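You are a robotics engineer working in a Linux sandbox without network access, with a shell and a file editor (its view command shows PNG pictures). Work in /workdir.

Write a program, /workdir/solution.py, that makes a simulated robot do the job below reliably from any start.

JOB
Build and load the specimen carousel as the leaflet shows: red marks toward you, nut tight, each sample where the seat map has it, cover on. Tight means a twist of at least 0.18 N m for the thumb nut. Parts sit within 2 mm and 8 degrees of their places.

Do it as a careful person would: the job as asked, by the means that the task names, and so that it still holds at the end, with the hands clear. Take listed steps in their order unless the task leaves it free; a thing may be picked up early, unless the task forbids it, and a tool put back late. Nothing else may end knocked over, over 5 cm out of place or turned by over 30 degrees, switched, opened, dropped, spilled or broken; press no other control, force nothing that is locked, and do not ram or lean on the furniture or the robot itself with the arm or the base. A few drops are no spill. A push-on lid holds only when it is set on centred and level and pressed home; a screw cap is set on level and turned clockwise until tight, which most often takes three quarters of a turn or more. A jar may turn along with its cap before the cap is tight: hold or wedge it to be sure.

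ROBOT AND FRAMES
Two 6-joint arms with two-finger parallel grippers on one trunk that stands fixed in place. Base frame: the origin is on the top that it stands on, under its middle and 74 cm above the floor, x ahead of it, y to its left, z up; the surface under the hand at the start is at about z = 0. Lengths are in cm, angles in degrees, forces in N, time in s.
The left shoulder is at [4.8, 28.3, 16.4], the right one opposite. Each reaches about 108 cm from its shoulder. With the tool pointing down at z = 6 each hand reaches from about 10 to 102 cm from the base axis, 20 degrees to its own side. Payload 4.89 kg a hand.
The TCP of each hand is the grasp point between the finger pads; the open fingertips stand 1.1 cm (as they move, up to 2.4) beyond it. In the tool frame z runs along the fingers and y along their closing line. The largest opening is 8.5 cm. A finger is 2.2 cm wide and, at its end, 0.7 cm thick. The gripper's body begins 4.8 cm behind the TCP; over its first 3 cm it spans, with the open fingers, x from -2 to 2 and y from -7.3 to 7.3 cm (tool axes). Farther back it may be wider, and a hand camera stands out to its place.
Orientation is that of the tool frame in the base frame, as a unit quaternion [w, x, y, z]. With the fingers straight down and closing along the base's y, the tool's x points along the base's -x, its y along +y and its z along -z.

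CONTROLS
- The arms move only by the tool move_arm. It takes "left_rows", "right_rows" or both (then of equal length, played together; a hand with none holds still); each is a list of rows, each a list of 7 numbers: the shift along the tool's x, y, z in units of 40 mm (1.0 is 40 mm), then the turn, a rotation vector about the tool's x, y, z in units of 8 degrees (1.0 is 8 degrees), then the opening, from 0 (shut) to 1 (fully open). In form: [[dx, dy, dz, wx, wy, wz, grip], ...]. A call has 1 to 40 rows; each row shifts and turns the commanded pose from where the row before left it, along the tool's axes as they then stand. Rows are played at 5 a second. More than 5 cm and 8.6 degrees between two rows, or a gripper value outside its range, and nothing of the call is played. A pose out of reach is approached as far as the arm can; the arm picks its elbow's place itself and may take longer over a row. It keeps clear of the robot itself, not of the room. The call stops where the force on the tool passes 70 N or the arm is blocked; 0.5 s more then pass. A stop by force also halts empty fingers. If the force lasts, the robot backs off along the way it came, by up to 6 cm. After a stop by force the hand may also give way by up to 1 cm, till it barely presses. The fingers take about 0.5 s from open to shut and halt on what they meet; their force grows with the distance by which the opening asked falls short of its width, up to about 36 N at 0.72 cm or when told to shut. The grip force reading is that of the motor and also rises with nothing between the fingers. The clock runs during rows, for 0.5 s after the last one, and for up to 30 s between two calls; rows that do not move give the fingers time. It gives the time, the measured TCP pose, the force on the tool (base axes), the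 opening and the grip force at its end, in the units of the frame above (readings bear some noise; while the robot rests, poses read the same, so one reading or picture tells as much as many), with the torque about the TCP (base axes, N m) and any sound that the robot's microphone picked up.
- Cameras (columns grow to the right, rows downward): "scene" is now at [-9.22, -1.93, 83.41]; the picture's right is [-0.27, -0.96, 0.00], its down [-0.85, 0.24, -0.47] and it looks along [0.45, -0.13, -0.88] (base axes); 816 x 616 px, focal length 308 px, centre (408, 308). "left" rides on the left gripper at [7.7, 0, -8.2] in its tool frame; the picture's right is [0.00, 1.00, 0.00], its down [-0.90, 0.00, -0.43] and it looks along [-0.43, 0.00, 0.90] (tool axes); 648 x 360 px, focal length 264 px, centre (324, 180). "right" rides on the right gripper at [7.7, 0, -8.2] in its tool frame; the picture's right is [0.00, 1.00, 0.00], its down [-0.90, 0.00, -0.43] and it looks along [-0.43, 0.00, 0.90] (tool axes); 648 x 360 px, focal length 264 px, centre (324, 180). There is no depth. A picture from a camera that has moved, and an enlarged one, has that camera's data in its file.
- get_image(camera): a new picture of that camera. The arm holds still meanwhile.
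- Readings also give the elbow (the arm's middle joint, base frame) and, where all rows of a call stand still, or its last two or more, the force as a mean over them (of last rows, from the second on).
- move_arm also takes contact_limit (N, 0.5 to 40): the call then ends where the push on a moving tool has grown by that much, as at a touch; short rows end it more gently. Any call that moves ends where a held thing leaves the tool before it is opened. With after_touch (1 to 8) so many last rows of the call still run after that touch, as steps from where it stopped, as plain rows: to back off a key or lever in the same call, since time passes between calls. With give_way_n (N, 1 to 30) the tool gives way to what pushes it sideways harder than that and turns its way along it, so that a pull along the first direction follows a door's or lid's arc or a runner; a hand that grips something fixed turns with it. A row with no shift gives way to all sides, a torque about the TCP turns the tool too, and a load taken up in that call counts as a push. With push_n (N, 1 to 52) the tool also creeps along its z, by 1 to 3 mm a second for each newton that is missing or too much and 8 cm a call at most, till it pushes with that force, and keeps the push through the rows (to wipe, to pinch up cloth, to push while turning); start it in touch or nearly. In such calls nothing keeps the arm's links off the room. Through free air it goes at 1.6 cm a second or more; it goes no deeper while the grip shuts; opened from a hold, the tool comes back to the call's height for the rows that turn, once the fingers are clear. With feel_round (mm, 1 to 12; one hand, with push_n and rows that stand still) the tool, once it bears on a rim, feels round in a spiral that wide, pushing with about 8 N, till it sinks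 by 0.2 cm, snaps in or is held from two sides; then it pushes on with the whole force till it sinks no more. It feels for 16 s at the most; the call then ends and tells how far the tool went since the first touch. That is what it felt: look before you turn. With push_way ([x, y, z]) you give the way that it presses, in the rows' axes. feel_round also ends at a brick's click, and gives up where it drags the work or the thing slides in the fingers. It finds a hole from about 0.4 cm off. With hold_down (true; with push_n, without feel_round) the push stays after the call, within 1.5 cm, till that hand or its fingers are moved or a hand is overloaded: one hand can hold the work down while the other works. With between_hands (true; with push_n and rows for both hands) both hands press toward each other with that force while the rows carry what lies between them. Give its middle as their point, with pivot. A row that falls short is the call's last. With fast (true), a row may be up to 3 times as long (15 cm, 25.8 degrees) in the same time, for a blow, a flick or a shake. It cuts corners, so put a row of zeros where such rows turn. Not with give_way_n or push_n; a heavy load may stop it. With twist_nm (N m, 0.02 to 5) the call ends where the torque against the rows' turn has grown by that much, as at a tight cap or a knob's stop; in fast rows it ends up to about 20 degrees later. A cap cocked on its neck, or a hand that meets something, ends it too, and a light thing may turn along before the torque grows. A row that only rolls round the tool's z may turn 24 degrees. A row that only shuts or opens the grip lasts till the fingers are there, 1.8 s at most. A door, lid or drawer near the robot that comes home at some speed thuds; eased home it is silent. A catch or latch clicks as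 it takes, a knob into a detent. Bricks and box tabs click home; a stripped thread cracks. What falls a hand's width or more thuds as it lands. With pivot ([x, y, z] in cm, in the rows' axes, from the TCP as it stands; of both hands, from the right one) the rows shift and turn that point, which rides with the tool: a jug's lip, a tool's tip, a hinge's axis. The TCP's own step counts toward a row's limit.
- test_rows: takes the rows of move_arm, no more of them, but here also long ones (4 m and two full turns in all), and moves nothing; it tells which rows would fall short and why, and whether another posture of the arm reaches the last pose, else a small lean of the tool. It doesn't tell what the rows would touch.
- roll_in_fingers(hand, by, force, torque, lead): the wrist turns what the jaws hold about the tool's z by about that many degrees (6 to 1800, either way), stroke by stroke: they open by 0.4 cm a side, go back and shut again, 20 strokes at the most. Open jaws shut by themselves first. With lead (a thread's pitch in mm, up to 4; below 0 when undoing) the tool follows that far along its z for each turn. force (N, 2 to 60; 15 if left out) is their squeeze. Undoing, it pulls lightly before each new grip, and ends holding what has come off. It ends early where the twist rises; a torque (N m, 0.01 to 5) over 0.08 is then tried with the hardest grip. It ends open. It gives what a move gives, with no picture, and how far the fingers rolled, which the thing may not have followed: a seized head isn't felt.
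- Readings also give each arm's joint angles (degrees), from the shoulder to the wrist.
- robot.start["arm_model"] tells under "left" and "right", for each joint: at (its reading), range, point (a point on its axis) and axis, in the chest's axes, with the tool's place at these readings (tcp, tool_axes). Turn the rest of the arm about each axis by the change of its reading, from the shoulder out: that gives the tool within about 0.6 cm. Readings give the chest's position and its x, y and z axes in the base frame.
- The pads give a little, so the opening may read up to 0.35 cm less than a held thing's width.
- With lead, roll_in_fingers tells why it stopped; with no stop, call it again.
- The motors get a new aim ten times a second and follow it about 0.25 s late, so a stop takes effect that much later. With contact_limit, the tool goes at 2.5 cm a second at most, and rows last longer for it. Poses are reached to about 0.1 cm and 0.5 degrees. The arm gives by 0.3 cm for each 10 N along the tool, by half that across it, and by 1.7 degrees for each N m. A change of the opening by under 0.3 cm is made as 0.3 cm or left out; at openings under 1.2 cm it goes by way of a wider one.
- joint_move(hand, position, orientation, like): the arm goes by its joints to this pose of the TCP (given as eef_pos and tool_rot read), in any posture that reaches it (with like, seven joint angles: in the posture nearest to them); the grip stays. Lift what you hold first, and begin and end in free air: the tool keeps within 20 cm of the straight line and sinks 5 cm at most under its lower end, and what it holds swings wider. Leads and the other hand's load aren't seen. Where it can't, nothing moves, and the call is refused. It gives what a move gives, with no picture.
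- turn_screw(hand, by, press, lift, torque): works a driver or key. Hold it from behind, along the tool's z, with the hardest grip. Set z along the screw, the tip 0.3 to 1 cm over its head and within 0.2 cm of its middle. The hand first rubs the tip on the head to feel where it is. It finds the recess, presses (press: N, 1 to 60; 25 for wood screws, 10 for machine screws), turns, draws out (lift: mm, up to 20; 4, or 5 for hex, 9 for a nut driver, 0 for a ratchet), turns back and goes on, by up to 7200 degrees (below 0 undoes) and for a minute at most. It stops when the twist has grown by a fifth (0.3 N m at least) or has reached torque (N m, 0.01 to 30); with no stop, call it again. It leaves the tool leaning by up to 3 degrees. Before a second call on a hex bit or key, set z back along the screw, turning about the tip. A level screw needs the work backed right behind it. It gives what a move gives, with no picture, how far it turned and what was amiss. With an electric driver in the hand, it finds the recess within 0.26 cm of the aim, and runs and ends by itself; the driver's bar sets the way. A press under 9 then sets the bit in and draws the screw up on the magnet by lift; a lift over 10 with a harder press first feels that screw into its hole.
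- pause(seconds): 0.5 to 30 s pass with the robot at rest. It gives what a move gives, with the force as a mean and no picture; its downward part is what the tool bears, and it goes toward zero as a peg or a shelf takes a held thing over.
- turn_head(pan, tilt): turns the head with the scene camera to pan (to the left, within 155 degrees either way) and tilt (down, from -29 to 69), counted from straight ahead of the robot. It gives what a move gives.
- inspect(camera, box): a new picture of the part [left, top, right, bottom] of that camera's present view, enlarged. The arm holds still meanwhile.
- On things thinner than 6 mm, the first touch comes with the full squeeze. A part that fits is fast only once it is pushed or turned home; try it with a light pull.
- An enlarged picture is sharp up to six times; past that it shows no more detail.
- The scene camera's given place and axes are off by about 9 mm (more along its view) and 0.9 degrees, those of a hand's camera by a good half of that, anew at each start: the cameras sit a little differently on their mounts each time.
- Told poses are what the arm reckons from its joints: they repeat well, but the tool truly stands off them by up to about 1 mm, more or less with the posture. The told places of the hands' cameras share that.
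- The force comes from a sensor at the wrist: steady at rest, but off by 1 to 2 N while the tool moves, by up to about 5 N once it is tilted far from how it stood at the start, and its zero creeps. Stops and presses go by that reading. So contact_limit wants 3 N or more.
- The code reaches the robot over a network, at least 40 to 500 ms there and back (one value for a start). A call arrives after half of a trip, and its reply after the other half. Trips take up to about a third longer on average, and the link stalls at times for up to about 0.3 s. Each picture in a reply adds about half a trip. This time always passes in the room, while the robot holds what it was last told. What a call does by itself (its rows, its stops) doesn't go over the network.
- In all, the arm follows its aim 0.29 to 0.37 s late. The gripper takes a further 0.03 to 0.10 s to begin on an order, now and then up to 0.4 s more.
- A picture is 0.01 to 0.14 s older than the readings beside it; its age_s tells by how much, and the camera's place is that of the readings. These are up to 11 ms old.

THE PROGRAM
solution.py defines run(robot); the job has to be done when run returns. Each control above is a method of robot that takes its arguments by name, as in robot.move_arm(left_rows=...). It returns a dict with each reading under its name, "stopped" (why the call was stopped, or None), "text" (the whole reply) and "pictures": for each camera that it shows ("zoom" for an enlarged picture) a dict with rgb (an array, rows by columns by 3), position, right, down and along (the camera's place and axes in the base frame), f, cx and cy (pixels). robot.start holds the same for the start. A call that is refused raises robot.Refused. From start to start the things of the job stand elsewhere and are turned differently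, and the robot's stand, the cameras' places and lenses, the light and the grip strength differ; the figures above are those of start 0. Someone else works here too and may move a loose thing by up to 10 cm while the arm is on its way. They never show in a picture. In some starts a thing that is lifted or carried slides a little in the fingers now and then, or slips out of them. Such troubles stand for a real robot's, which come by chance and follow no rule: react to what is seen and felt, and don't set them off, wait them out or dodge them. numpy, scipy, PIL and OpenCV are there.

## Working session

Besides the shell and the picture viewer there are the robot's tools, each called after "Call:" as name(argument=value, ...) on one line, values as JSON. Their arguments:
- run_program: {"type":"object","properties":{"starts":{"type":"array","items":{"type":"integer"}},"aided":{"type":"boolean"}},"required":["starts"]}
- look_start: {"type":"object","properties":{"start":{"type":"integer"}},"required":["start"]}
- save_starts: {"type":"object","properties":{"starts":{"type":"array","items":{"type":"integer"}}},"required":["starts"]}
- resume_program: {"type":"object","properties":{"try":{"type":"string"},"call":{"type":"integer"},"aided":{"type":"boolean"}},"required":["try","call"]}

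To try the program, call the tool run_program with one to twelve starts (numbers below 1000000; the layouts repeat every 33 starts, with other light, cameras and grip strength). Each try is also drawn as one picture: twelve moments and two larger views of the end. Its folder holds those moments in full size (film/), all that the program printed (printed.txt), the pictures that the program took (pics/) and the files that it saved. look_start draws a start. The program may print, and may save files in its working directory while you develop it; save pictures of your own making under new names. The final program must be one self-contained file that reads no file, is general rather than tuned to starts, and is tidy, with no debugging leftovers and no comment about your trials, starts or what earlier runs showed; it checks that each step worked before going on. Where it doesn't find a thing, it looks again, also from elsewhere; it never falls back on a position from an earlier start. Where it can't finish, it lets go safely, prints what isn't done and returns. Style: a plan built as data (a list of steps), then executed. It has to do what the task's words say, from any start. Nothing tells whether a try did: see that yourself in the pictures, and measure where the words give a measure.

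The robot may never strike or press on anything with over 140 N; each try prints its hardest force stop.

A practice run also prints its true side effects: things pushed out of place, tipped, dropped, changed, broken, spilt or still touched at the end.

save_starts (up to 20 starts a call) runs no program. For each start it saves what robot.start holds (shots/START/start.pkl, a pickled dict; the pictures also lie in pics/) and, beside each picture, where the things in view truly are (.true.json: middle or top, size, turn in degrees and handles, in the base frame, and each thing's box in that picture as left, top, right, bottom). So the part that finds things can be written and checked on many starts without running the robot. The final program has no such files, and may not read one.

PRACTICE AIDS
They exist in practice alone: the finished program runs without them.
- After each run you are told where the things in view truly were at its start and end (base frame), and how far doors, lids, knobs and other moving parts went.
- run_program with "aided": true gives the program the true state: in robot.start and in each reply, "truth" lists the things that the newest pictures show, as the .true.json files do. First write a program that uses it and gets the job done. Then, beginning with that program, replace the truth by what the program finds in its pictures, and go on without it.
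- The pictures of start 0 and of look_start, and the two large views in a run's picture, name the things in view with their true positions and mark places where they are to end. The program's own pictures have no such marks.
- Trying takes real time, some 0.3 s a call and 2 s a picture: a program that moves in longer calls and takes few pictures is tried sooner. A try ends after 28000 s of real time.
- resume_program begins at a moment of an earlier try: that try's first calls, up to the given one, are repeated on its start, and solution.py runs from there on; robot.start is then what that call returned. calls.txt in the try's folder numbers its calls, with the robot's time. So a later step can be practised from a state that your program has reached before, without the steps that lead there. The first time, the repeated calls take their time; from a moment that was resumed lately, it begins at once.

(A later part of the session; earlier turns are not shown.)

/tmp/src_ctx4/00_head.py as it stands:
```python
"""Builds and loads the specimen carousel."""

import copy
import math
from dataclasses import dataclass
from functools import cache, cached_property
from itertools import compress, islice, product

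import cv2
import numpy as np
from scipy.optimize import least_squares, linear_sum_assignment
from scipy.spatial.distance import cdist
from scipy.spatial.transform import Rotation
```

```bash
cd /workdir; cat src/50_hand.py src/45_route.py src/00_head.py
```

```text
# ---------------------------------------------------------------- one hand

class Trouble(Exception):
    """A step didn't work out."""


class Hand:
    """One arm with its gripper and its camera."""

    def __init__(self, robot, side):
        self.robot, self.side = robot, side
        self.read(robot.start)
        self.opening = min(self.width, FULL_OPENING)
        picture = self.robot.start["pictures"].get(side) or robot.get_image(camera=side)["pictures"][side]
        self.lens = picture
        self.camera = inverse(self.pose) @ View(picture).told
        self.mount, self.cast = np.eye(4), np.ones(3)
        self.held, self.hold = None, None

    def read(self, reply):
        side = self.side
        rotation = Rotation.from_quat(np.roll(reply[f"{side}_tool_rot"], -1)).as_matrix()
        self.pose = pose_of(reply[f"{side}_eef_pos"], rotation)
        self.joints = np.delete(reply[f"{side}_joint angles"], 2)
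        self.width = reply[f"{side}_width"]
        self.force = np.array(reply[f"{side}_wrist_force"], float)
        self.torque = np.array(reply[f"{side}_ft_torque"], float)
        self.stopped = reply.get("stopped")
        return reply

    def rows(self, path):
        grip = float(np.clip(self.opening / FULL_OPENING, 0, 1))
        steps = [inverse(a) @ b for a, b in zip([self.pose] + path, path)]
        return [[*map(float, step[:3, 3] / 4), *map(float, turn_vector(step[:3, :3]) / 8), grip] for step in steps]

    def send(self, rows, **options):
        return self.read(self.robot.move_arm(**{f"{self.side}_rows": rows}, **options))

    def can_follow(self, path):
        stride = math.ceil(len(path) / 39)
        rows = self.rows(path[::-1][::stride][::-1])
        return not any("fall short" in key for key in self.robot.test_rows(**{f"{self.side}_rows": rows}))

    def follow(self, path, **options):
        """Plays the path, and tells whether the tool came to its end."""
        rows = self.rows(path)
        for first in range(0, len(rows), 40):
            self.send(rows[first:first + 40], **options)
            self.check_hold()
            miss = inverse(self.pose) @ path[:first + 40][-1]
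            if self.stopped or np.linalg.norm(miss[:3, 3]) > 1.2 or np.linalg.norm(turn_vector(miss[:3, :3])) > 4:
                return False
        return True

    def move(self, goal, shift=3.0, **options):
        return self.follow(straight(self.pose, goal, shift), **options)

    def set_opening(self, opening):
        self.opening = opening
        self.send(self.rows([self.pose]))

    def press(self, force, **options):
        """Presses straight down, however the tool leans."""
        self.send(self.rows([self.pose] * 2), push_n=force, push_way=(-self.pose[2, :3]).tolist(), **options)
        self.check_hold()

    def check_hold(self):
        if self.held and self.width < 0.7:
            raise Trouble(f"the {self.held.name} slipped out of the fingers")

    def bulk(self):
        """The gripper and what it holds, as balls in the tool's frame."""
        load = [] if self.held is None else [placed_balls(self.hold, self.held.hull)]
        return np.vstack([hand_balls(max(self.opening, self.width)), *load])

    def balls(self):
        _, *links = arm_at(self.side, self.joints)
        return np.vstack([*links, placed_balls(self.pose, self.bulk())])

    def view_from(self, pose, picture=None):
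        """The picture as taken from this pose of the tool, with the gripper and the arm in the way."""
        tip, half = finger_length(self.width), self.width / 2
        view = View(self.lens if picture is None else picture)
        view.told, view.mount, view.cast = pose @ self.camera, self.mount, self.cast
        view.blockers = [Convex.prism(rectangle(x, y, (0, sign * (half + out))), low, high).placed(pose, 0.05)
                         for sign in (-1, 1) for x, y, out, low, high in (
                             (1.1, 0.36, 0.36, tip - 3.8, tip), (0.8, 0.67, 0.67, tip - 3.8, tip - 0.6),
                             (1.9, 2.5, 2.3, -8, tip - 3.4))]
        joints = self.joints if pose is self.pose else joints_for(self.side, pose)
        view.balls = np.vstack(arm_at(self.side, joints)[1:3])
        return view

    def enlarge(self, box):
        reply = self.robot.inspect(camera=self.side, box=[int(edge) for edge in box])
        return self.view_from(self.pose, reply["pictures"]["zoom"])

    def picture(self):
        return self.view_from(self.pose, self.robot.get_image(camera=self.side)["pictures"][self.side])

    def box_round(self, points, border):
        """The smallest box of the picture's own proportions that takes in the points."""
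        whole = self.view_from(self.pose)
        pixels = whole.project(points)
        spare = border * whole.scale(points.mean(0))
        low, high = np.maximum(pixels.min(0) - spare, 0), np.minimum(pixels.max(0) + spare, whole.size)
        steps = np.gcd(*whole.size)
        size = whole.size // steps * np.clip(math.ceil(np.max((high - low) / whole.size) * steps), steps // 6, steps)
        corner = np.clip(np.round((low + high - size) / 2), 0, whole.size - size)
        return [*corner, *(corner + size)]
# ---------------------------------------------------------------- routes
# A path is a list of tool poses, one row apart.

CRUISING_LEVELS = (6, 8.5, 11, 14, 19, 25, 31, 39, 47)
UPPER_ARM_MARGINS = [0.7] * 3 + [-0.6] * 5 + [0.7] * 5    # its tube is slimmer than its ends


def paced(leg, shift=4.4, swing=7.8):
    """The poses along leg(0..1), a row apart and gentle at both ends."""
    marks = np.linspace(0, 1, 17)
    fine = [leg(mark) for mark in marks]
    effort = np.cumsum([0] + [
        max(np.linalg.norm(b[:3, 3] - a[:3, 3]) / shift, np.linalg.norm(turn_vector(a[:3, :3].T @ b[:3, :3])) / swing)
        for a, b in zip(fine, fine[1:])])
    if effort[-1] < 1e-3:
        return []
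    shares = np.ones(math.ceil(effort[-1]) + 1)
    shares[[0, -1]] = 0.5
    return [leg(mark) for mark in np.interp(np.cumsum(shares) / shares.sum() * effort[-1], effort, marks)]


def straight(start, end, shift=4.4, swing=7.8):
    way, turning = end[:3, 3] - start[:3, 3], turn_vector(end[:3, :3] @ start[:3, :3].T)
    return paced(lambda t: pose_of(start[:3, 3] + t * way, turn(turning, t) @ start[:3, :3]), shift, swing)


def sweep(side, start, end):
    """The path along which every joint turns evenly, or None."""
    first, last = joints_for(side, start), joints_for(side, end)
    if first is None or last is None:
        return None
    return paced(lambda t: arm_at(side, first + t * (last - first))[0])


class Space:
    """What one arm has to keep clear of: solids, the other arm and itself. The bulk is what it bears, as balls."""

    def __init__(self, side, bulk, solids, other):
        self.side, self.bulk, self.solids, self.other = side, bulk, solids, other

    def arm_balls(self, poses):
        postures = [(pose, joints_for(self.side, pose)) for pose in poses]
        return np.vstack([placed_balls(pose, self.bulk) for pose in poses]
                         + [link for _, joints in postures if joints is not None for link in arm_at(self.side, joints)[1:]])

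    def rooms(self, poses):
        """The smallest gap that each pose leaves; the links need more of it than the hand."""
        spheres, least = [], np.full(len(poses), -np.inf)
        for index, pose in enumerate(poses):
            joints = joints_for(self.side, pose)
            if joints is not None:
                _, upper, fore, wrist = arm_at(self.side, joints)
                hand = placed_balls(pose, self.bulk)
                spheres.append(np.vstack([hand, grown(upper[8:], UPPER_ARM_MARGINS), grown(np.vstack([fore, wrist]), 0.7)]))
                hand = grown(hand, np.where(hand[:, 3] > 0, 0, -1.7))
                least[index] = min(ball_gap(upper, np.vstack([wrist[4:], hand])) - 2.2, ball_gap(fore, hand) - 2.2,
                                   ball_gap(self.other, np.vstack([upper, fore, wrist, hand])) - 2.5,
                                   np.inf if slack_of(joints).min() > 0 else 0.0)
        if spheres:
            reached = np.isfinite(least)
            gaps = solid_gaps(self.solids, np.vstack(spheres)).reshape(len(spheres), -1)
            least[reached] = np.minimum(least[reached], gaps.min(1))
        return least

    def room(self, poses):
        return float(self.rooms(poses).min())

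    def routes(self, start, goal):
        """Paths from start to goal that keep clear, the simplest first. They may be tight only near their ends."""
        ends = [(start[:3, 3], self.room([start]) - 0.15), (goal[:3, 3], max(0.0, self.room([goal])) - 0.15)]

        def clear(path):
            return path is not None and all(
                room >= min(1.5, *(least + 0.25 * gap(pose[:3, 3], point) for point, least in ends))
                for pose, room in zip(path, self.rooms(path)))

        outs, ins = self.exits(start, clear), self.exits(goal, clear)
        for stops in self.detours(outs, ins, clear) if outs and ins else ():
            legs = [sweep(self.side, a, b) for a, b in zip(stops, stops[1:])]
            yield sum([straight(start, stops[0]), *legs, straight(stops[-1], goal)], [])

    def exits(self, pose, clear):
        """Poses at the cruising levels that are in straight reach: upward if possible, else aslant."""
        rises = np.maximum(0, np.subtract(CRUISING_LEVELS, lowest_of(pose, self.bulk)))
        for way in (UP, -pose[:3, 2], *(UP + 0.6 * bearing(angle) for angle in range(0, 360, 45))):
            found = list(takewhile(lambda end: clear(straight(pose, end)),
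                                   (shifted(pose, way * rise / way[2]) for rise in rises)))
            if found:
                return found
        return []

    def detours(self, outs, ins, clear):
        """Stops that are clear sweeps apart: first on one level, then by way of random postures."""
        for first, last in zip_longest(outs, ins):
            stops = outs[-1] if first is None else first, ins[-1] if last is None else last
            if clear(sweep(self.side, *stops)):
                yield stops
        dice, trees = np.random.default_rng(1), [[[pose] for pose in outs], [[pose] for pose in ins]]
        first, last = (joints_for(self.side, poses[0]) for poses in (outs, ins))
        for _ in range(200 if first is not None and last is not None else 0):
            via = first + dice.uniform() * (last - first) + dice.normal(0, [25, 0, 0, 0, 0, 40])
            via[1:3] = dice.uniform(-35, 40), dice.uniform(35, 120)
            via[3:5] = via[1] + via[2], 90
            pose, linked = arm_at(self.side, via)[0], []
            for tree in trees if clear([pose]) and lowest_of(pose, self.bulk) > 12 else ():
                branch = min(tree, key=lambda stops: dice.uniform(1, 2) * np.linalg.norm(stops[-1] - pose))
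                if clear(sweep(self.side, branch[-1], pose)):
                    tree.append(branch + [pose])
                    linked.append(tree[-1])
            if len(linked) == 2:
                yield linked[0] + linked[1][-2::-1]
"""Builds and loads the specimen carousel."""

import copy
import math
from contextlib import suppress
from dataclasses import dataclass
from functools import cache, cached_property
from itertools import compress, islice, product, takewhile, zip_longest

import cv2
import numpy as np
from scipy.optimize import least_squares, linear_sum_assignment
from scipy.spatial.distance import cdist
from scipy.spatial.transform import Rotation
```

```bash
cd /workdir; cat src/10_geom.py src/40_arm.py; cat dev/build.py
```

```text
# ---------------------------------------------------------------- geometry
# Lengths are in cm and angles in degrees. A pose is a 4 x 4 matrix.

UP = np.array([0.0, 0.0, 1.0])


def unit(v):
    v = np.asarray(v, float)
    return v / np.maximum(np.linalg.norm(v, axis=-1, keepdims=True), 1e-12)


def wrap(angle, period=360.0):
    return (angle + period / 2) % period - period / 2


def heading(v):
    return math.degrees(math.atan2(v[1], v[0]))


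def bearing(angle):
    return np.array([math.cos(math.radians(angle)), math.sin(math.radians(angle)), 0.0])


def turn(axis, angle=1.0):
    """Rotation matrix for the rotation vector axis * angle."""
    return cv2.Rodrigues(np.radians(np.asarray(axis, float) * angle))[0]


def turn_vector(rotation):
    return np.degrees(Rotation.from_matrix(rotation).as_rotvec())


def pose_of(point=(0, 0, 0), rotation=None):
    pose = np.eye(4)
    pose[:3, 3] = point
    if rotation is not None:
        pose[:3, :3] = rotation
    return pose


def upright(point, yaw=0.0):
    return pose_of(point, turn(UP, yaw))


def inverse(pose):
    return pose_of(-pose[:3, :3].T @ pose[:3, 3], pose[:3, :3].T)


def place(pose, points):
    return np.asarray(points, float) @ pose[:3, :3].T + pose[:3, 3]


def shifted(pose, by):
    return pose_of(pose[:3, 3] + by, pose[:3, :3])


def lifted(pose, by):
    return shifted(pose, UP * by)


def swung(pose, about, rotation):
    """The pose turned about a point."""
    return pose_of(about + rotation @ (pose[:3, 3] - about), rotation @ pose[:3, :3])


def spun(pose, period):
    return [pose @ upright((0, 0, 0), spin) for spin in np.arange(0, 360, period or 15)]


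def yaw_of(pose):
    return heading(pose[:3, 0])


def tilt_of(pose):
    return math.degrees(math.acos(np.clip(pose[2, 2], -1, 1)))


def gap(a, b):
    return float(np.linalg.norm(np.asarray(a)[:2] - np.asarray(b)[:2]))


def circle(radius, count, at=(0, 0)):
    angles = np.arange(count) * 2 * np.pi / count
    return np.c_[np.cos(angles), np.sin(angles)] * radius + at


def rectangle(half_x, half_y, at=(0, 0)):
    return np.array([[1, 1], [-1, 1], [-1, -1], [1, -1]]) * [half_x, half_y] + np.array(at, float)


def segment_gaps(points, start, ends):
    """The distance of each point from each of the segments that fan out from start."""
    ways, points = np.atleast_2d(ends) - start, points - start
    lengths, dots = np.sum(ways ** 2, 1) + 1e-9, points @ ways.T
    share = np.clip(dots / lengths, 0, 1)
    return np.sqrt(np.maximum(np.sum(points ** 2, 1)[:, None] - 2 * share * dots + share ** 2 * lengths, 0))


class Convex:
    """A convex body that hides what lies behind it: its faces, and a ball round it."""

    def __init__(self, normals, offsets, ball):
        self.normals, self.offsets, self.ball = normals, offsets, ball

    @classmethod
    def prism(cls, corners, low, high):
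        sides = np.roll(corners, -1, 0) - corners
        normals = unit(np.c_[sides[:, 1], -sides[:, 0], np.zeros(len(sides))])
        radius = math.hypot(np.linalg.norm(corners - corners.mean(0), axis=1).max(), (high - low) / 2)
        return cls(np.vstack([normals, UP, -UP]), np.r_[np.sum(normals[:, :2] * corners, 1), high, -low],
                   np.r_[corners.mean(0), (low + high) / 2, radius])

    def placed(self, pose, grown=0.0):
        normals = self.normals @ pose[:3, :3].T
        return Convex(normals, self.offsets + normals @ pose[:3, 3] + grown,
                      np.r_[place(pose, self.ball[:3]), self.ball[3] + 2 * grown])

    def hides(self, points, eye):
        depth = self.offsets - 0.012 - points @ self.normals.T
        rate = (eye - points) @ self.normals.T
        crossing = depth / np.where(np.abs(rate) < 1e-9, 1e-9, rate)
        enters = np.where(rate < 0, crossing, 0).max(1)
        leaves = np.where(rate >= 0, crossing, 1).min(1)
        return np.maximum(enters, 0) < np.minimum(leaves, 1)


class Shape:
    """A part as upright convex prisms and the edges that show on them."""

    def __init__(self, spacing):
        self.spacing = spacing
        self.bodies, self.barrels = [], []
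        self.points, self.tangents = np.zeros((0, 3)), np.zeros((0, 3))

    @cached_property
    def middle(self):
        return UP * (self.points[:, 2].min() + self.points[:, 2].max()) / 2

    def line(self, start, end):
        start, end = np.array(start, float), np.array(end, float)
        count = max(2, int(np.linalg.norm(end - start) / self.spacing))
        along = np.linspace(0.08, 0.92, count)[:, None]
        self.points = np.vstack([self.points, start + along * (end - start)])
        self.tangents = np.vstack([self.tangents, np.tile(unit(end - start), (count, 1))])
        return self

    def outline(self, corners, z):
        for a, b in zip(corners, np.roll(corners, -1, 0)):
            self.line([*a, z], [*b, z])
        return self

    def ring(self, radius, z, at=(0, 0)):
        count = max(14, int(2 * np.pi * radius / self.spacing))
        spokes = circle(1, count)
        self.points = np.vstack([self.points, np.c_[spokes * radius + at, np.full(count, z)]])
        self.tangents = np.vstack([self.tangents, np.c_[-spokes[:, 1], spokes[:, 0], np.zeros(count)]])
        return self

    def prism(self, corners, low, high, foot=True):
        self.bodies.append(Convex.prism(corners, low, high))
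        self.outline(corners, high)
        if foot:
            self.outline(corners, low)
        for corner in corners:
            self.line([*corner, low], [*corner, high])
        return self

    def barrel(self, radius, low, high, at=(0, 0), foot=True, top=True):
        self.bodies.append(Convex.prism(circle(radius, 24 if radius > 0.5 else 12, at), low, high))
        self.barrels.append((np.array(at, float), radius, low, high))
        for z, shown in ((low, foot), (high, top)):
            if shown:
                self.ring(radius, z, at)
        return self

    def edges(self, eye):
        """The edge points that show from eye, and their directions, with the outlines of round parts."""
        points, tangents = [self.points], [self.tangents]
        for at, radius, low, high in self.barrels:
            count = int((high - low) / self.spacing)
            half = math.degrees(math.acos(min(1.0, radius / max(gap(eye, at), 1e-6))))
            for side in (-half, half) if count and half > 30 else ():
                foot = np.r_[at, 0] + radius * bearing(heading(eye[:2] - at) + side)
                points.append(foot + np.outer(low + (np.arange(count) + 0.5) / count * (high - low), UP))
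                tangents.append(np.tile(UP, (count, 1)))
        points, tangents = np.vstack(points), np.vstack(tangents)
        for body in self.bodies:
            seen = ~body.hides(points, eye)
            points, tangents = points[seen], tangents[seen]
        return points, tangents

    def blockers(self, pose, grown=0.0):
        return [body.placed(pose, grown) for body in self.bodies]
# ---------------------------------------------------------------- the arms and the room round them
# The left arm is the mirror image of the right one. Joints: pan, lift, elbow and three of the wrist.

SHOULDER = np.array([6.0, -42.0, 16.4])
UPPER_ARM, FOREARM, WRIST_OFFSET, WRIST_LINK, HAND_LENGTH = 42.5, 39.2, 13.4, 10.0, 24.2
JOINT_LOW = np.array([-166, -90, 10, -60, 25, -170])
JOINT_HIGH = np.array([166, 105, 157.5, 265, 155, 170])
JOINT_RESERVE = 6    # no move is planned beyond those angles, but the joints themselves go farther
MIRROR = {"right": np.eye(4), "left": np.diag([1.0, -1.0, 1.0, 1.0])}
FULL_OPENING = 8.5
GRIPPER_BODY = np.array([[0, 0, -10, 4.1], [0, 0, -14, 4.3], [8, 0, -9.6, 2.4], [5, 0, -11.5, 2.3], [-4.3, 0, -10, 2.6],
                         *([0, y, -7, 2.2] for y in (-5.1, -2, 2, 5.1))])


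def tool_down(yaw, pitch=0.0):
    """Fingers down, the camera on the side opposite yaw; pitch swings the fingers toward yaw."""
    return turn(UP, yaw) @ turn([0, 1, 0], 180 - pitch)


def finger_length(opening):
    """How far the fingertips stand beyond the TCP."""
    return float(np.interp(opening, [1.3, 2.1, 3.0, 4.2, 6.0, 8.5], [2.45, 2.43, 2.36, 2.24, 1.88, 1.12]))


def joints_for(side, pose):
    """The joint angles that bring the tool to the pose, or None."""
    pose = MIRROR[side] @ pose @ MIRROR[side]
    along = pose[:3, 2]
    wrist = pose[:3, 3] - HAND_LENGTH * along - SHOULDER
    radius = math.hypot(*wrist[:2])
    if radius < WRIST_OFFSET + 1:
        return None
    pan = wrap(heading(wrist) - math.degrees(math.asin(WRIST_OFFSET / radius)))
    out, across = bearing(pan), bearing(pan + 90)
    link = unit(np.cross(along, across))
    far, high = (wrist - WRIST_LINK * link) @ out, (wrist - WRIST_LINK * link)[2]
    bend = (far ** 2 + high ** 2 - UPPER_ARM ** 2 - FOREARM ** 2) / (2 * UPPER_ARM * FOREARM)
    if abs(bend) > 1:
        return None
    elbow = math.acos(bend)
    lift = math.atan2(far, high) - math.atan2(FOREARM * math.sin(elbow), UPPER_ARM + FOREARM * bend)
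    nod = wrap(math.degrees(lift + elbow - math.atan2(link @ out, link[2]))) + 90
    swivel = math.acos(np.clip(along @ across, -1, 1))
    roll = math.atan2(-pose[:3, 0] @ np.cross(along, link), -pose[:3, 0] @ link)
    joints = np.array([pan, math.degrees(lift), math.degrees(elbow), nod, math.degrees(swivel), math.degrees(roll)])
    return joints if slack_of(joints).min() > -JOINT_RESERVE else None


def slack_of(joints):
    return np.minimum(joints - JOINT_LOW, JOINT_HIGH - joints)


def balls(start, end, radius, count):
    return np.c_[np.linspace(start, end, count), np.full(count, radius)]


def arm_at(side, joints):
    """The tool's pose, and balls (x, y, z, radius) that fill the upper arm, the forearm and the wrist."""
    out, across = bearing(joints[0]), bearing(joints[0] + 90)
    lift, bend, nod, swivel, roll = np.radians(joints[1:])

    def leaning(angle):
        return math.sin(angle) * out + math.cos(angle) * UP

    elbow = SHOULDER + UPPER_ARM * leaning(lift)
    wrist = elbow + FOREARM * leaning(lift + bend)
    link = leaning(lift + bend - nod + math.pi / 2)
    knuckle = wrist + WRIST_OFFSET * across + WRIST_LINK * link
    along = math.cos(swivel) * across + math.sin(swivel) * np.cross(across, link)
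    front = -math.cos(roll) * link - math.sin(roll) * np.cross(along, link)
    pose = pose_of(knuckle + HAND_LENGTH * along, np.c_[front, np.cross(along, front), along])
    upper = np.vstack([balls(SHOULDER - 14 * UP, SHOULDER, 7.0, 4), balls(SHOULDER, SHOULDER + 15 * across, 6.4, 4),
                       balls(SHOULDER + 13.8 * across, elbow + 13.8 * across, 5.2, 10),
                       balls(elbow + 15 * across, elbow, 6.2, 3)])
    fore = balls(elbow + 0.7 * across, wrist + 0.7 * across, 4.3, 11)
    inner = wrist + WRIST_OFFSET * across
    outer = np.vstack([balls(wrist - 2 * across, inner, 4.3, 4), balls(inner - 2 * link, knuckle, 4.3, 4),
                       balls(knuckle - 2 * along, knuckle + 10 * along, 4.3, 4)])
    mirror = MIRROR[side]
    return mirror @ pose @ mirror, upper @ mirror, fore @ mirror, outer @ mirror


@cache
def finger_balls(opening):
    """Balls that fill both fingers, in the tool's frame."""
    tip, half = finger_length(opening), opening / 2
    finger = [[x, half + out, tip, 0] for x in (-1.1, 1.1) for out in (0, 0.68)]
    finger += [[x, half + 0.35, tip - 0.37, 0.37] for x in (-0.75, -0.25, 0.25, 0.75)]
    finger += [[x, half + 0.66, tip - z, 0.7] for x in (-0.42, 0.42) for z in (1.3, 2.2, 3.1)]
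    finger += [[0, half + 1.5, tip - 4.8, 1.5], [0, 3.6 + 0.5 * half, -4.6, 1.8]]
    return np.vstack([finger, finger @ MIRROR["left"]])


def hand_balls(opening):
    return np.vstack([finger_balls(opening), GRIPPER_BODY])


def placed_balls(pose, local):
    return np.c_[place(pose, local[:, :3]), local[:, 3]]


def grown(spheres, by):
    return np.c_[spheres[:, :3], spheres[:, 3] + by]


def lowest_of(pose, local):
    return float(np.min(place(pose, local[:, :3])[:, 2] - local[:, 3]))


def ball_gap(one, other):
    return float(np.min(cdist(one[:, :3], other[:, :3]) - one[:, 3:] - other[:, 3]))


class Solid:
    """An obstacle: a box about the pose, grown round its upright edges by radius."""

    def __init__(self, pose, half, radius=0.0):
        self.pose, self.back, self.half, self.radius = pose, inverse(pose), np.array(half, float), radius
        self.top = pose[2, 3] + np.abs(pose[2, :3]) @ self.half + radius * math.hypot(*pose[2, :2])

    @classmethod
    def standing(cls, pose, low, high, half=(0, 0), radius=0.0):
        return cls(pose @ pose_of(UP * (low + high) / 2), [*half, (high - low) / 2], radius)

    def distance(self, points):
        x, y, z = (np.abs(place(self.back, points)) - self.half).T
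        flat = np.hypot(np.maximum(x, 0), np.maximum(y, 0)) + np.minimum(np.maximum(x, y), 0) - self.radius
        return np.hypot(np.maximum(flat, 0), np.maximum(z, 0)) + np.minimum(np.maximum(flat, z), 0)

    def blocker(self, grown=0.0):
        spokes = circle(1, 12) @ turn(UP, 15)[:2, :2]
        outline = spokes * (self.radius + 1e-3) + np.sign(spokes) * self.half[:2]
        return Convex.prism(outline if self.radius else rectangle(*self.half[:2]), -self.half[2], self.half[2]).placed(
            self.pose, grown)


def solid_gaps(solids, spheres):
    """How far each ball is from the nearest solid."""
    return np.min([solid.distance(spheres[:, :3]) for solid in solids], axis=0) - spheres[:, 3]


def clearances(solids, poses, local):
    """The gap that the balls leave at each pose. Solids that lie wholly below them don't count."""
    poses = np.array(poses)
    points = np.einsum("nij,mj->nmi", poses[:, :3, :3], local[:, :3]) + poses[:, None, :3, 3]
    lowest, least = np.min(points[..., 2] - local[:, 3], 1), np.full(len(poses), 3.0)
    reach = np.max(np.linalg.norm(local[:, :3], axis=1) + local[:, 3])
    for solid in solids:
        near = (solid.top > lowest - 0.03) & (solid.distance(poses[:, :3, 3]) < reach + 3)
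        if near.any():
            gaps = solid.distance(points[near].reshape(-1, 3)).reshape(near.sum(), -1) - local[:, 3]
            least[near] = np.minimum(least[near], gaps.min(1))
    return least


TABLE = Solid.standing(np.eye(4), -20, 0, (200, 200))
MAST = [Solid.standing(np.eye(4), 0, 4.4, radius=5.0), Solid.standing(np.eye(4), 0, 9, radius=4.2),
        Solid.standing(pose_of([-2, 0, 0]), 9, 11, (8.8, 2.0), 0.5),
        Solid.standing(pose_of([-1, 0, 10], turn([0, 1, 0], -13.3)), 0, 25, radius=2.7),
        Solid.standing(pose_of([-7.5, 0, 0]), 30, 72, (2, 0), 2.8),
        Solid.standing(pose_of([-10, 0, 0]), 70, 90, radius=9)]
BOUNDS = [Solid.standing(pose_of(middle), -20, 200, half)
          for middle, half in (((0, 130, 0), (200, 50)), ((0, -130, 0), (200, 50)), ((-90, 0, 0), (50, 200)))]
import glob,sys
def source(): return '\n\n'.join(open(f).read().rstrip()+'\n' for f in sorted(glob.glob('/workdir/src/*.py')))
if __name__=='__main__':
    s=source(); open('/workdir/dev/sol.py','w').write(s)
    if len(sys.argv)>1: open('/workdir/solution.py','w').write(s)
```

Call:
run_program(starts=[68,69,70,71,72,73,74,75])

```text
start 68: the program ran to its end; ended at 914 s after 461 calls; force stops 0; side effects: none; picture: runs/058_start68/film.png
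truly, at the start (base frame, cm): stage shuttle middle [39.5, -17.1, 2.8], turned -118.0 degrees; height sleeve middle [8.5, -9.3, 0.6], turned -149.0 degrees; stub turret middle [30.4, -37.2, 1.0], turned -5.0 degrees; beam current cup middle [8.5, 2.9, 1.0], turned -162.0 degrees; garnet sample middle [31.2, -13.4, 1.0], turned 118.0 degrees; alumina sample middle [40.2, 24.4, 1.0], turned 57.0 degrees; malachite sample middle [1.6, 16.8, 1.0], turned -21.0 degrees; sulphur sample middle [38.0, -6.1, 1.0], turned 121.0 degrees; graphite sample middle [36.6, -27.6, 1.0], turned -92.0 degrees; rhodonite sample middle [29.3, -23.7, 1.0], turned 72.0 degrees; azurite sample middle [16.9, 6.0, 1.0], turned 99.0 degrees; carnelian sample middle [16.0, -9.8, 1.0], turned 42.0 degrees; fluorite sample middle [23.6, -5.2, 2.0], turned -66.0 degrees; dust cover middle [40.1, 8.5, 2.7], turned -90.0 degrees; thumb nut middle [11.8, -4.5, 0.6], turned -117.0 degrees; seat map middle [58.4, 17.7, 12.8], turned -89.0 degrees
truly, at the end (base frame, cm): stage shuttle middle [25.5, -9.5, 6.3], turned -90.0 degrees; stub turret middle [25.5, -9.5, 7.1], turned -90.0 degrees; beam current cup middle [21.3, -9.4, 7.2], turned 137.0 degrees; garnet sample middle [22.1, -12.0, 7.2], turned 30.0 degrees; alumina sample middle [24.2, -13.5, 7.2], turned 43.0 degrees; malachite sample middle [26.8, -13.6, 7.2], turned 90.0 degrees; sulphur sample middle [29.0, -12.0, 7.2], turned 125.0 degrees; graphite sample middle [29.8, -9.5, 7.2], turned -78.0 degrees; rhodonite sample middle [29.0, -7.0, 7.2], turned 90.0 degrees; azurite sample middle [26.9, -5.4, 7.2], turned -17.0 degrees; carnelian sample middle [24.2, -5.4, 7.2], turned 89.0 degrees; fluorite sample middle [22.1, -7.0,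 7.2], turned -31.0 degrees; dust cover middle [25.6, -9.5, 9.0], turned -120.0 degrees; thumb nut middle [25.5, -9.5, 8.7], turned -115.0 degrees; stub storage block middle [26.6, 12.1, 0.8], turned -90.0 degrees; leaflet middle [57.4, -19.5, 13.3], turned -90.0 degrees
[229] the fluorite slipped out of the fingers
[317] the shuttle isn't where it was
END cpu 212 t 914

start 69: the program ran to its end; ended at 929 s after 420 calls; force stops 0; side effects: none; picture: runs/058_start69/film.png
truly, at the start (base frame, cm): stage shuttle middle [60.4, 29.8, 2.8], turned 164.0 degrees; height sleeve middle [93.4, 12.6, 0.6], turned -56.0 degrees; stub turret middle [81.7, 36.2, 1.0], turned -12.0 degrees; beam current cup middle [69.4, 16.8, 1.0], turned 132.0 degrees; garnet sample middle [63.9, -22.4, 1.0], turned -125.0 degrees; alumina sample middle [76.0, 13.8, 1.0], turned 31.0 degrees; malachite sample middle [88.2, -6.7, 1.0], turned -120.0 degrees; sulphur sample middle [55.0, -25.4, 1.0], turned -138.0 degrees; graphite sample middle [86.7, -1.6, 1.0], turned 46.0 degrees; rhodonite sample middle [93.9, -6.9, 1.0], turned -71.0 degrees; azurite sample middle [82.1, 2.5, 1.0], turned -145.0 degrees; carnelian sample middle [63.7, -1.2, 1.0], turned 120.0 degrees; fluorite sample middle [75.1, -37.3, 1.0], turned 86.0 degrees; dust cover middle [60.0, -12.5, 2.7], turned 90.0 degrees; thumb nut middle [61.8, 16.9, 0.6], turned -25.0 degrees; leaflet middle [45.1, 16.5, 13.3], turned 92.0 degrees
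truly, at the end (base frame, cm): stage shuttle middle [74.5, 4.5, 6.3], turned 90.0 degrees; height sleeve middle [74.5, 4.5, 5.5], turned -74.0 degrees; stub turret middle [74.5, 4.5, 7.1], turned 90.0 degrees; beam current cup middle [78.8, 4.5, 7.2], turned 116.0 degrees; garnet sample middle [78.0, 7.0, 7.2], turned -152.0 degrees; alumina sample middle [75.9, 8.6, 7.2], turned 44.0 degrees; malachite sample middle [73.3, 8.6, 7.2], turned 178.0 degrees; sulphur sample middle [71.1, 7.1, 7.2], turned -55.0 degrees; graphite sample middle [70.3, 4.6, 7.2], turned -166.0 degrees; rhodonite sample middle [71.0, 2.0, 7.2], turned -1.0 degrees; azurite sample middle [73.2, 0.4, 7.2], turned -126.0 degrees; carnelian sample middle [75.8, 0.4, 7.2], turned 90.0 degrees; fluorite sample middle [78.0, 2.0, 7.2], turned 150.0 degrees; dust cover middle [74.5, 4.5, 9.0], turned 135.0 degrees; thumb nut middle [74.5, 4.5, 8.7], turned -38.0 degrees; stub storage block middle [73.5, -17.1, 0.8], turned 90.0 degrees
[259] the sleeve isn't where it was
END cpu 158 t 929

start 70: the program ran to its end; ended at 954 s after 410 calls; force stops 0; side effects: none; picture: runs/058_start70/film.png
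truly, at the start (base frame, cm): stage shuttle middle [14.7, 5.6, 2.8], turned -92.0 degrees; height sleeve middle [10.7, -5.1, 0.6], turned 99.0 degrees; stub turret middle [32.2, -26.5, 1.0], turned 154.0 degrees; beam current cup middle [24.2, 18.0, 1.9], turned -4.0 degrees; alumina sample middle [37.5, -15.3, 1.0], turned 153.0 degrees; malachite sample middle [41.3, 22.0, 1.0], turned 177.0 degrees; sulphur sample middle [37.7, 34.1, 1.0], turned 102.0 degrees; graphite sample middle [22.1, -4.5, 1.0], turned 106.0 degrees; rhodonite sample middle [42.0, 42.9, 1.0], turned -55.0 degrees; azurite sample middle [27.2, -12.0, 1.0], turned -125.0 degrees; carnelian sample middle [14.0, 29.1, 1.0], turned -47.0 degrees; fluorite sample middle [40.7, 14.1, 1.0], turned -4.0 degrees; dust cover middle [38.9, 3.6, 2.7], turned 161.0 degrees; thumb nut middle [39.8, -7.7, 0.6], turned 52.0 degrees; leaflet middle [57.4, -4.5, 13.3], turned -90.0 degrees; leaflet middle [78.6, 5.5, 13.3], turned 90.0 degrees
truly, at the end (base frame, cm): stage shuttle middle [25.5, 5.5, 6.3], turned -91.0 degrees; stub turret middle [25.5, 5.5, 7.1], turned -92.0 degrees; beam current cup middle [21.3, 5.6, 7.2], turned -18.0 degrees; garnet sample middle [22.0, 3.1, 7.2], turned 147.0 degrees; alumina sample middle [24.1, 1.5, 7.2], turned -163.0 degrees; malachite sample middle [26.7, 1.4, 7.2], turned 177.0 degrees; sulphur sample middle [28.9, 2.9, 7.2], turned 53.0 degrees; graphite sample middle [29.8, 5.3, 7.2], turned 150.0 degrees; rhodonite sample middle [29.1, 7.9, 7.2], turned -180.0 degrees; azurite sample middle [27.0, 9.5, 7.2], turned -92.0 degrees; carnelian sample middle [24.3, 9.6, 7.2], turned 178.0 degrees; fluorite sample middle [22.1, 8.1, 7.2], turned 29.0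 degrees; dust cover middle [25.5, 5.6, 9.0], turned 174.0 degrees; thumb nut middle [25.5, 5.5, 8.7], turned 43.0 degrees; stub storage block middle [26.6, 26.9, 0.8], turned -90.0 degrees; leaflet middle [57.4, -4.5, 13.3], turned -90.0 degrees
[184] the shuttle isn't where it was
[524] the rack doesn't show where it should
END cpu 181 t 953

start 71: the program ran to its end; ended at 814 s after 381 calls; force stops 0; side effects: none; picture: runs/058_start71/film.png
truly, at the start (base frame, cm): stage shuttle middle [17.5, -18.5, 2.8], turned -95.0 degrees; height sleeve middle [15.6, -8.2, 0.6], turned 101.0 degrees; stub turret middle [23.6, -34.9, 1.0], turned -113.0 degrees; beam current cup middle [40.5, 29.8, 1.0], turned 67.0 degrees; garnet sample middle [14.8, 21.6, 1.0], turned -28.0 degrees; alumina sample middle [8.3, 12.6, 1.0], turned -20.0 degrees; malachite sample middle [35.2, 17.8, 1.0], turned 31.0 degrees; sulphur sample middle [13.0, -2.1, 1.0], turned 163.0 degrees; graphite sample middle [39.1, -23.3, 1.0], turned 145.0 degrees; rhodonite sample middle [40.4, 24.3, 1.0], turned 50.0 degrees; azurite sample middle [32.0, -18.3, 1.0], turned 150.0 degrees; carnelian sample middle [43.3, 19.1, 1.0], turned -15.0 degrees; fluorite sample middle [38.9, -4.1, 1.0], turned 138.0 degrees; dust cover middle [39.5, 7.9, 2.7], turned -88.0 degrees; thumb nut middle [37.6, -18.2, 0.6], turned -23.0 degrees; leaflet middle [57.4, -19.5, 13.3], turned -90.0 degrees
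truly, at the end (base frame, cm): stub turret middle [25.5, -9.5, 7.1], turned -92.0 degrees; beam current cup middle [21.2, -9.4, 7.2], turned 6.0 degrees; garnet sample middle [22.0, -12.0, 7.2], turned 149.0 degrees; alumina sample middle [24.1, -13.5, 7.2], turned -53.0 degrees; malachite sample middle [26.7, -13.6, 7.2], turned -4.0 degrees; sulphur sample middle [28.9, -12.1, 7.2], turned 53.0 degrees; graphite sample middle [29.8, -9.6, 7.2], turned -143.0 degrees; rhodonite sample middle [29.1, -7.1, 7.2], turned -1.0 degrees; azurite sample middle [27.0, -5.4, 7.2], turned -18.0 degrees; carnelian sample middle [24.3, -5.4, 7.2], turned -3.0 degrees; fluorite sample middle [22.1, -6.9, 7.2], turned 150.0 degrees; dust cover middle [25.5, -9.5, 9.0], turned -90.0 degrees; thumb nut middle [25.5, -9.5, 8.7], turned -33.0 degrees; stub storage block middle [26.5, 12.0, 0.8], turned -90.0 degrees; leaflet middle [57.4, -19.5, 13.3], turned -90.0 degrees
[486] the garnet isn't where it was
END cpu 172 t 814

start 72: the program ran to its end; ended at 899 s after 421 calls; force stops 0; side effects: none; picture: runs/058_start72/film.png
truly, at the start (base frame, cm): stage shuttle middle [40.8, 5.4, 2.8], turned 137.0 degrees; height sleeve middle [30.8, -9.5, 0.6], turned 111.0 degrees; stub turret middle [33.8, -37.2, 1.0], turned 167.0 degrees; beam current cup middle [27.1, 8.7, 0.9], turned -167.0 degrees; garnet sample middle [15.0, 3.4, 1.0], turned -129.0 degrees; alumina sample middle [14.2, -6.4, 1.0], turned 13.0 degrees; malachite sample middle [36.7, 31.1, 1.0], turned 113.0 degrees; sulphur sample middle [42.8, 29.1, 1.0], turned 121.0 degrees; graphite sample middle [24.6, -12.0, 1.0], turned 129.0 degrees; rhodonite sample middle [7.7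, 9.3, 1.0], turned 58.0 degrees; azurite sample middle [11.2, 18.8, 1.0], turned -166.0 degrees; carnelian sample middle [41.9, 34.3, 1.0], turned -125.0 degrees; fluorite sample middle [21.7, 40.1, 1.0], turned 78.0 degrees; dust cover middle [39.5, 18.3, 2.7], turned -92.0 degrees; thumb nut middle [25.2, -20.5, 0.6], turned 140.0 degrees; seat map middle [58.5, 27.8, 12.8], turned -91.0 degrees
truly, at the end (base frame, cm): stub turret middle [25.6, 0.5, 7.1], turned -91.0 degrees; beam current cup middle [21.3, 0.6, 7.2], turned -121.0 degrees; garnet sample middle [22.1, -1.9, 7.2], turned -151.0 degrees; alumina sample middle [24.2, -3.5, 7.2], turned -47.0 degrees; malachite sample middle [26.9, -3.5, 7.2], turned 87.0 degrees; sulphur sample middle [29.0, -2.0, 7.2], turned 126.0 degrees; graphite sample middle [29.8, 0.5, 7.2], turned 144.0 degrees; rhodonite sample middle [29.1, 3.0, 7.2], turned 89.0 degrees; azurite sample middle [26.9, 4.6, 7.2], turned -18.0 degrees; carnelian sample middle [24.3, 4.7, 7.2], turned -91.0 degrees; fluorite sample middle [22.1, 3.1, 7.2], turned -90.0 degrees; dust cover middle [25.5, 0.6, 9.0], turned -92.0 degrees; thumb nut middle [25.5, 0.5, 8.7], turned 145.0 degrees; stub storage block middle [26.5, 22.0, 0.8], turned -90.0 degrees; leaflet middle [56.2, -11.7, 13.3], turned -89.0 degrees
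[173] the sleeve isn't where it was
[478] the beam current cup slipped out of the fingers
END cpu 201 t 899

start 73: the program ran to its end; ended at 1140 s after 474 calls; force stops 0; side effects: none; picture: runs/058_start73/film.png
truly, at the start (base frame, cm): stage shuttle middle [17.6, -1.4, 2.8], turned -91.0 degrees; height sleeve middle [36.4, -23.6, 0.6], turned -42.0 degrees; stub turret middle [20.7, -20.8, 1.0], turned -113.0 degrees; beam current cup middle [36.3, -8.1, 1.0], turned 22.0 degrees; garnet sample middle [38.6, 1.3, 1.0], turned 93.0 degrees; alumina sample middle [15.6, 6.2, 1.0], turned 147.0 degrees; sulphur sample middle [28.3, -8.8, 2.0], turned -161.0 degrees; graphite sample middle [38.7, -13.0, 1.0], turned -54.0 degrees; rhodonite sample middle [34.4, 29.2, 0.9], turned 65.0 degrees; azurite sample middle [13.5, 12.9, 1.0], turned -98.0 degrees; carnelian sample middle [32.7, 32.1, 1.0], turned 5.0 degrees; fluorite sample middle [15.3, 25.9, 1.0], turned -143.0 degrees; dust cover middle [41.2, 19.3, 2.7], turned 95.0 degrees; thumb nut middle [40.8, -4.6, 0.6], turned 21.0 degrees; seat map middle [58.0, 21.3, 12.8], turned -93.0 degrees; leaflet middle [56.0, -15.0, 13.3], turned -91.0 degrees
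truly, at the end (base frame, cm): stage shuttle middle [25.5, -4.5, 6.3], turned -89.0 degrees; stub turret middle [25.5, -4.5, 7.1], turned -89.0 degrees; beam current cup middle [21.2, -4.6, 7.2], turned 6.0 degrees; garnet sample middle [22.1, -7.1, 7.2], turned -149.0 degrees; alumina sample middle [24.2, -8.6, 7.2], turned 134.0 degrees; malachite sample middle [26.9, -8.6, 7.2], turned 0.0 degrees; sulphur sample middle [29.0, -7.0, 7.2], turned 55.0 degrees; graphite sample middle [29.8, -4.5, 7.2], turned 21.0 degrees; rhodonite sample middle [28.9, -1.9, 7.2], turned -1.0 degrees; azurite sample middle [26.8, -0.4, 7.2], turned -89.0 degrees; carnelian sample middle [24.1, -0.4, 7.2], turned -92.0 degrees; fluorite sample middle [22.0, -2.0, 7.2], turned -148.0 degrees; dust cover middle [25.6, -4.5, 9.0], turned 93.0 degrees; thumb nut middle [25.5, -4.5, 8.7], turned -1.0 degrees; stub storage block middle [27.8, 17.3, 0.8], turned -89.0 degrees; leaflet middle [56.0, -15.0, 13.3], turned -91.0 degrees
[201] the shuttle isn't where it was
[319] the turret slipped out of the fingers
[605] the garnet slipped out of the fingers
END cpu 205 t 1140

start 74: the program ran to its end; ended at 898 s after 443 calls; force stops 0; side effects: none; picture: runs/058_start74/film.png
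truly, at the start (base frame, cm): stage shuttle middle [9.5, -9.1, 2.8], turned -54.0 degrees; height sleeve middle [38.4, -19.9, 0.6], turned 12.0 degrees; stub turret middle [32.8, -39.3, 1.0], turned 40.0 degrees; beam current cup middle [38.8, 16.2, 1.0], turned -156.0 degrees; garnet sample middle [9.8, 12.2, 1.0], turned 119.0 degrees; alumina sample middle [22.9, -9.2, 2.0], turned 148.0 degrees; malachite sample middle [32.0, 30.9, 1.0], turned 176.0 degrees; sulphur sample middle [43.4, 18.1, 1.0], turned -26.0 degrees; rhodonite sample middle [16.7, 22.5, 1.0], turned 115.0 degrees; azurite sample middle [34.3, 24.5, 1.0], turned -6.0 degrees; fluorite sample middle [38.8, -8.8, 1.0], turned -144.0 degrees; dust cover middle [39.8, 6.0, 2.7], turned 0.0 degrees; thumb nut middle [27.6, -17.3, 0.6], turned 79.0 degrees; leaflet middle [57.7, -13.9, 13.3], turned -90.0 degrees; seat map middle [57.0, 27.7, 12.8], turned -98.0 degrees; leaflet middle [78.6, -4.5, 13.3], turned 90.0 degrees
truly, at the end (base frame, cm): stage shuttle middle [25.5, -4.5, 6.3], turned -91.0 degrees; stub turret middle [25.5, -4.5, 7.1], turned -91.0 degrees; beam current cup middle [21.2, -4.4, 7.2], turned 158.0 degrees; garnet sample middle [22.0, -6.9, 7.2], turned 88.0 degrees; alumina sample middle [24.0, -8.5, 7.2], turned 175.0 degrees; malachite sample middle [26.7, -8.6, 7.2], turned 88.0 degrees; sulphur sample middle [28.9, -7.1, 7.2], turned -21.0 degrees; graphite sample middle [29.8, -4.6, 7.2], turned 149.0 degrees; rhodonite sample middle [29.0, -2.0, 7.2], turned 89.0 degrees; azurite sample middle [26.9, -0.4, 7.2], turned -20.0 degrees; carnelian sample middle [24.3, -0.3, 7.2], turned -1.0 degrees; fluorite sample middle [22.1, -1.9, 7.2], turned 155.0 degrees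; dust cover middle [25.5, -4.5, 9.0], turned -1.0 degrees; thumb nut middle [25.5, -4.5, 8.7], turned 70.0 degrees; stub storage block middle [26.5, 17.0, 0.8], turned -90.0 degrees; leaflet middle [57.7, -13.9, 13.3], turned -90.0 degrees
[247] the turret slipped out of the fingers
END cpu 164 t 898

start 75: the program ran to its end; ended at 920 s after 448 calls; force stops 0; side effects: none; picture: runs/058_start75/film.png
truly, at the start (base frame, cm): stage shuttle middle [29.3, -17.8, 2.8], turned 43.0 degrees; height sleeve middle [41.5, -23.8, 0.6], turned 162.0 degrees; stub turret middle [27.3, -37.8, 1.0], turned 97.0 degrees; beam current cup middle [23.0, 4.7, 1.0], turned -78.0 degrees; garnet sample middle [27.6, 40.0, 1.0], turned -110.0 degrees; alumina sample middle [38.8, -9.4, 1.0], turned 45.0 degrees; malachite sample middle [6.9, 3.3, 1.0], turned 149.0 degrees; sulphur sample middle [35.2, 31.2, 1.0], turned -121.0 degrees; graphite sample middle [12.3, -3.9, 1.0], turned -89.0 degrees; rhodonite sample middle [31.4, -10.5, 1.0], turned -56.0 degrees; azurite sample middle [34.7, -3.7, 1.0], turned 45.0 degrees; carnelian sample middle [11.8, 21.6, 1.0], turned 165.0 degrees; fluorite sample middle [33.4, 23.3, 1.0], turned 129.0 degrees; dust cover middle [39.5, 12.3, 2.7], turned -85.0 degrees; thumb nut middle [24.7, -27.7, 0.6], turned -95.0 degrees; seat map middle [57.0, 25.6, 12.8], turned -89.0 degrees
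truly, at the end (base frame, cm): stage shuttle middle [25.5, -4.5, 6.3], turned -89.0 degrees; stub turret middle [25.5, -4.5, 7.1], turned -89.0 degrees; beam current cup middle [21.2, -4.5, 7.2], turned -57.0 degrees; garnet sample middle [22.1, -7.0, 7.2], turned -147.0 degrees; alumina sample middle [24.3, -8.6, 7.2], turned 90.0 degrees; malachite sample middle [26.9, -8.5, 7.2], turned 91.0 degrees; sulphur sample middle [29.0, -7.0, 7.2], turned -161.0 degrees; graphite sample middle [29.8, -4.4, 7.2], turned 167.0 degrees; rhodonite sample middle [29.0, -1.9, 7.2], turned -90.0 degrees; azurite sample middle [26.8, -0.4, 7.2], turned -90.0 degrees; carnelian sample middle [24.1, -0.4, 7.2], turned 179.0 degrees; fluorite sample middle [22.0, -2.0, 7.2], turned 31.0 degrees; dust cover middle [25.5, -4.4, 9.0], turned -84.0 degrees; thumb nut middle [25.5, -4.5, 8.7], turned -90.0 degrees; stub storage block middle [26.5, 17.2, 0.8], turned -89.0 degrees; leaflet middle [57.4, -14.5, 13.3], turned -90.0 degrees
END cpu 177 t 920
```

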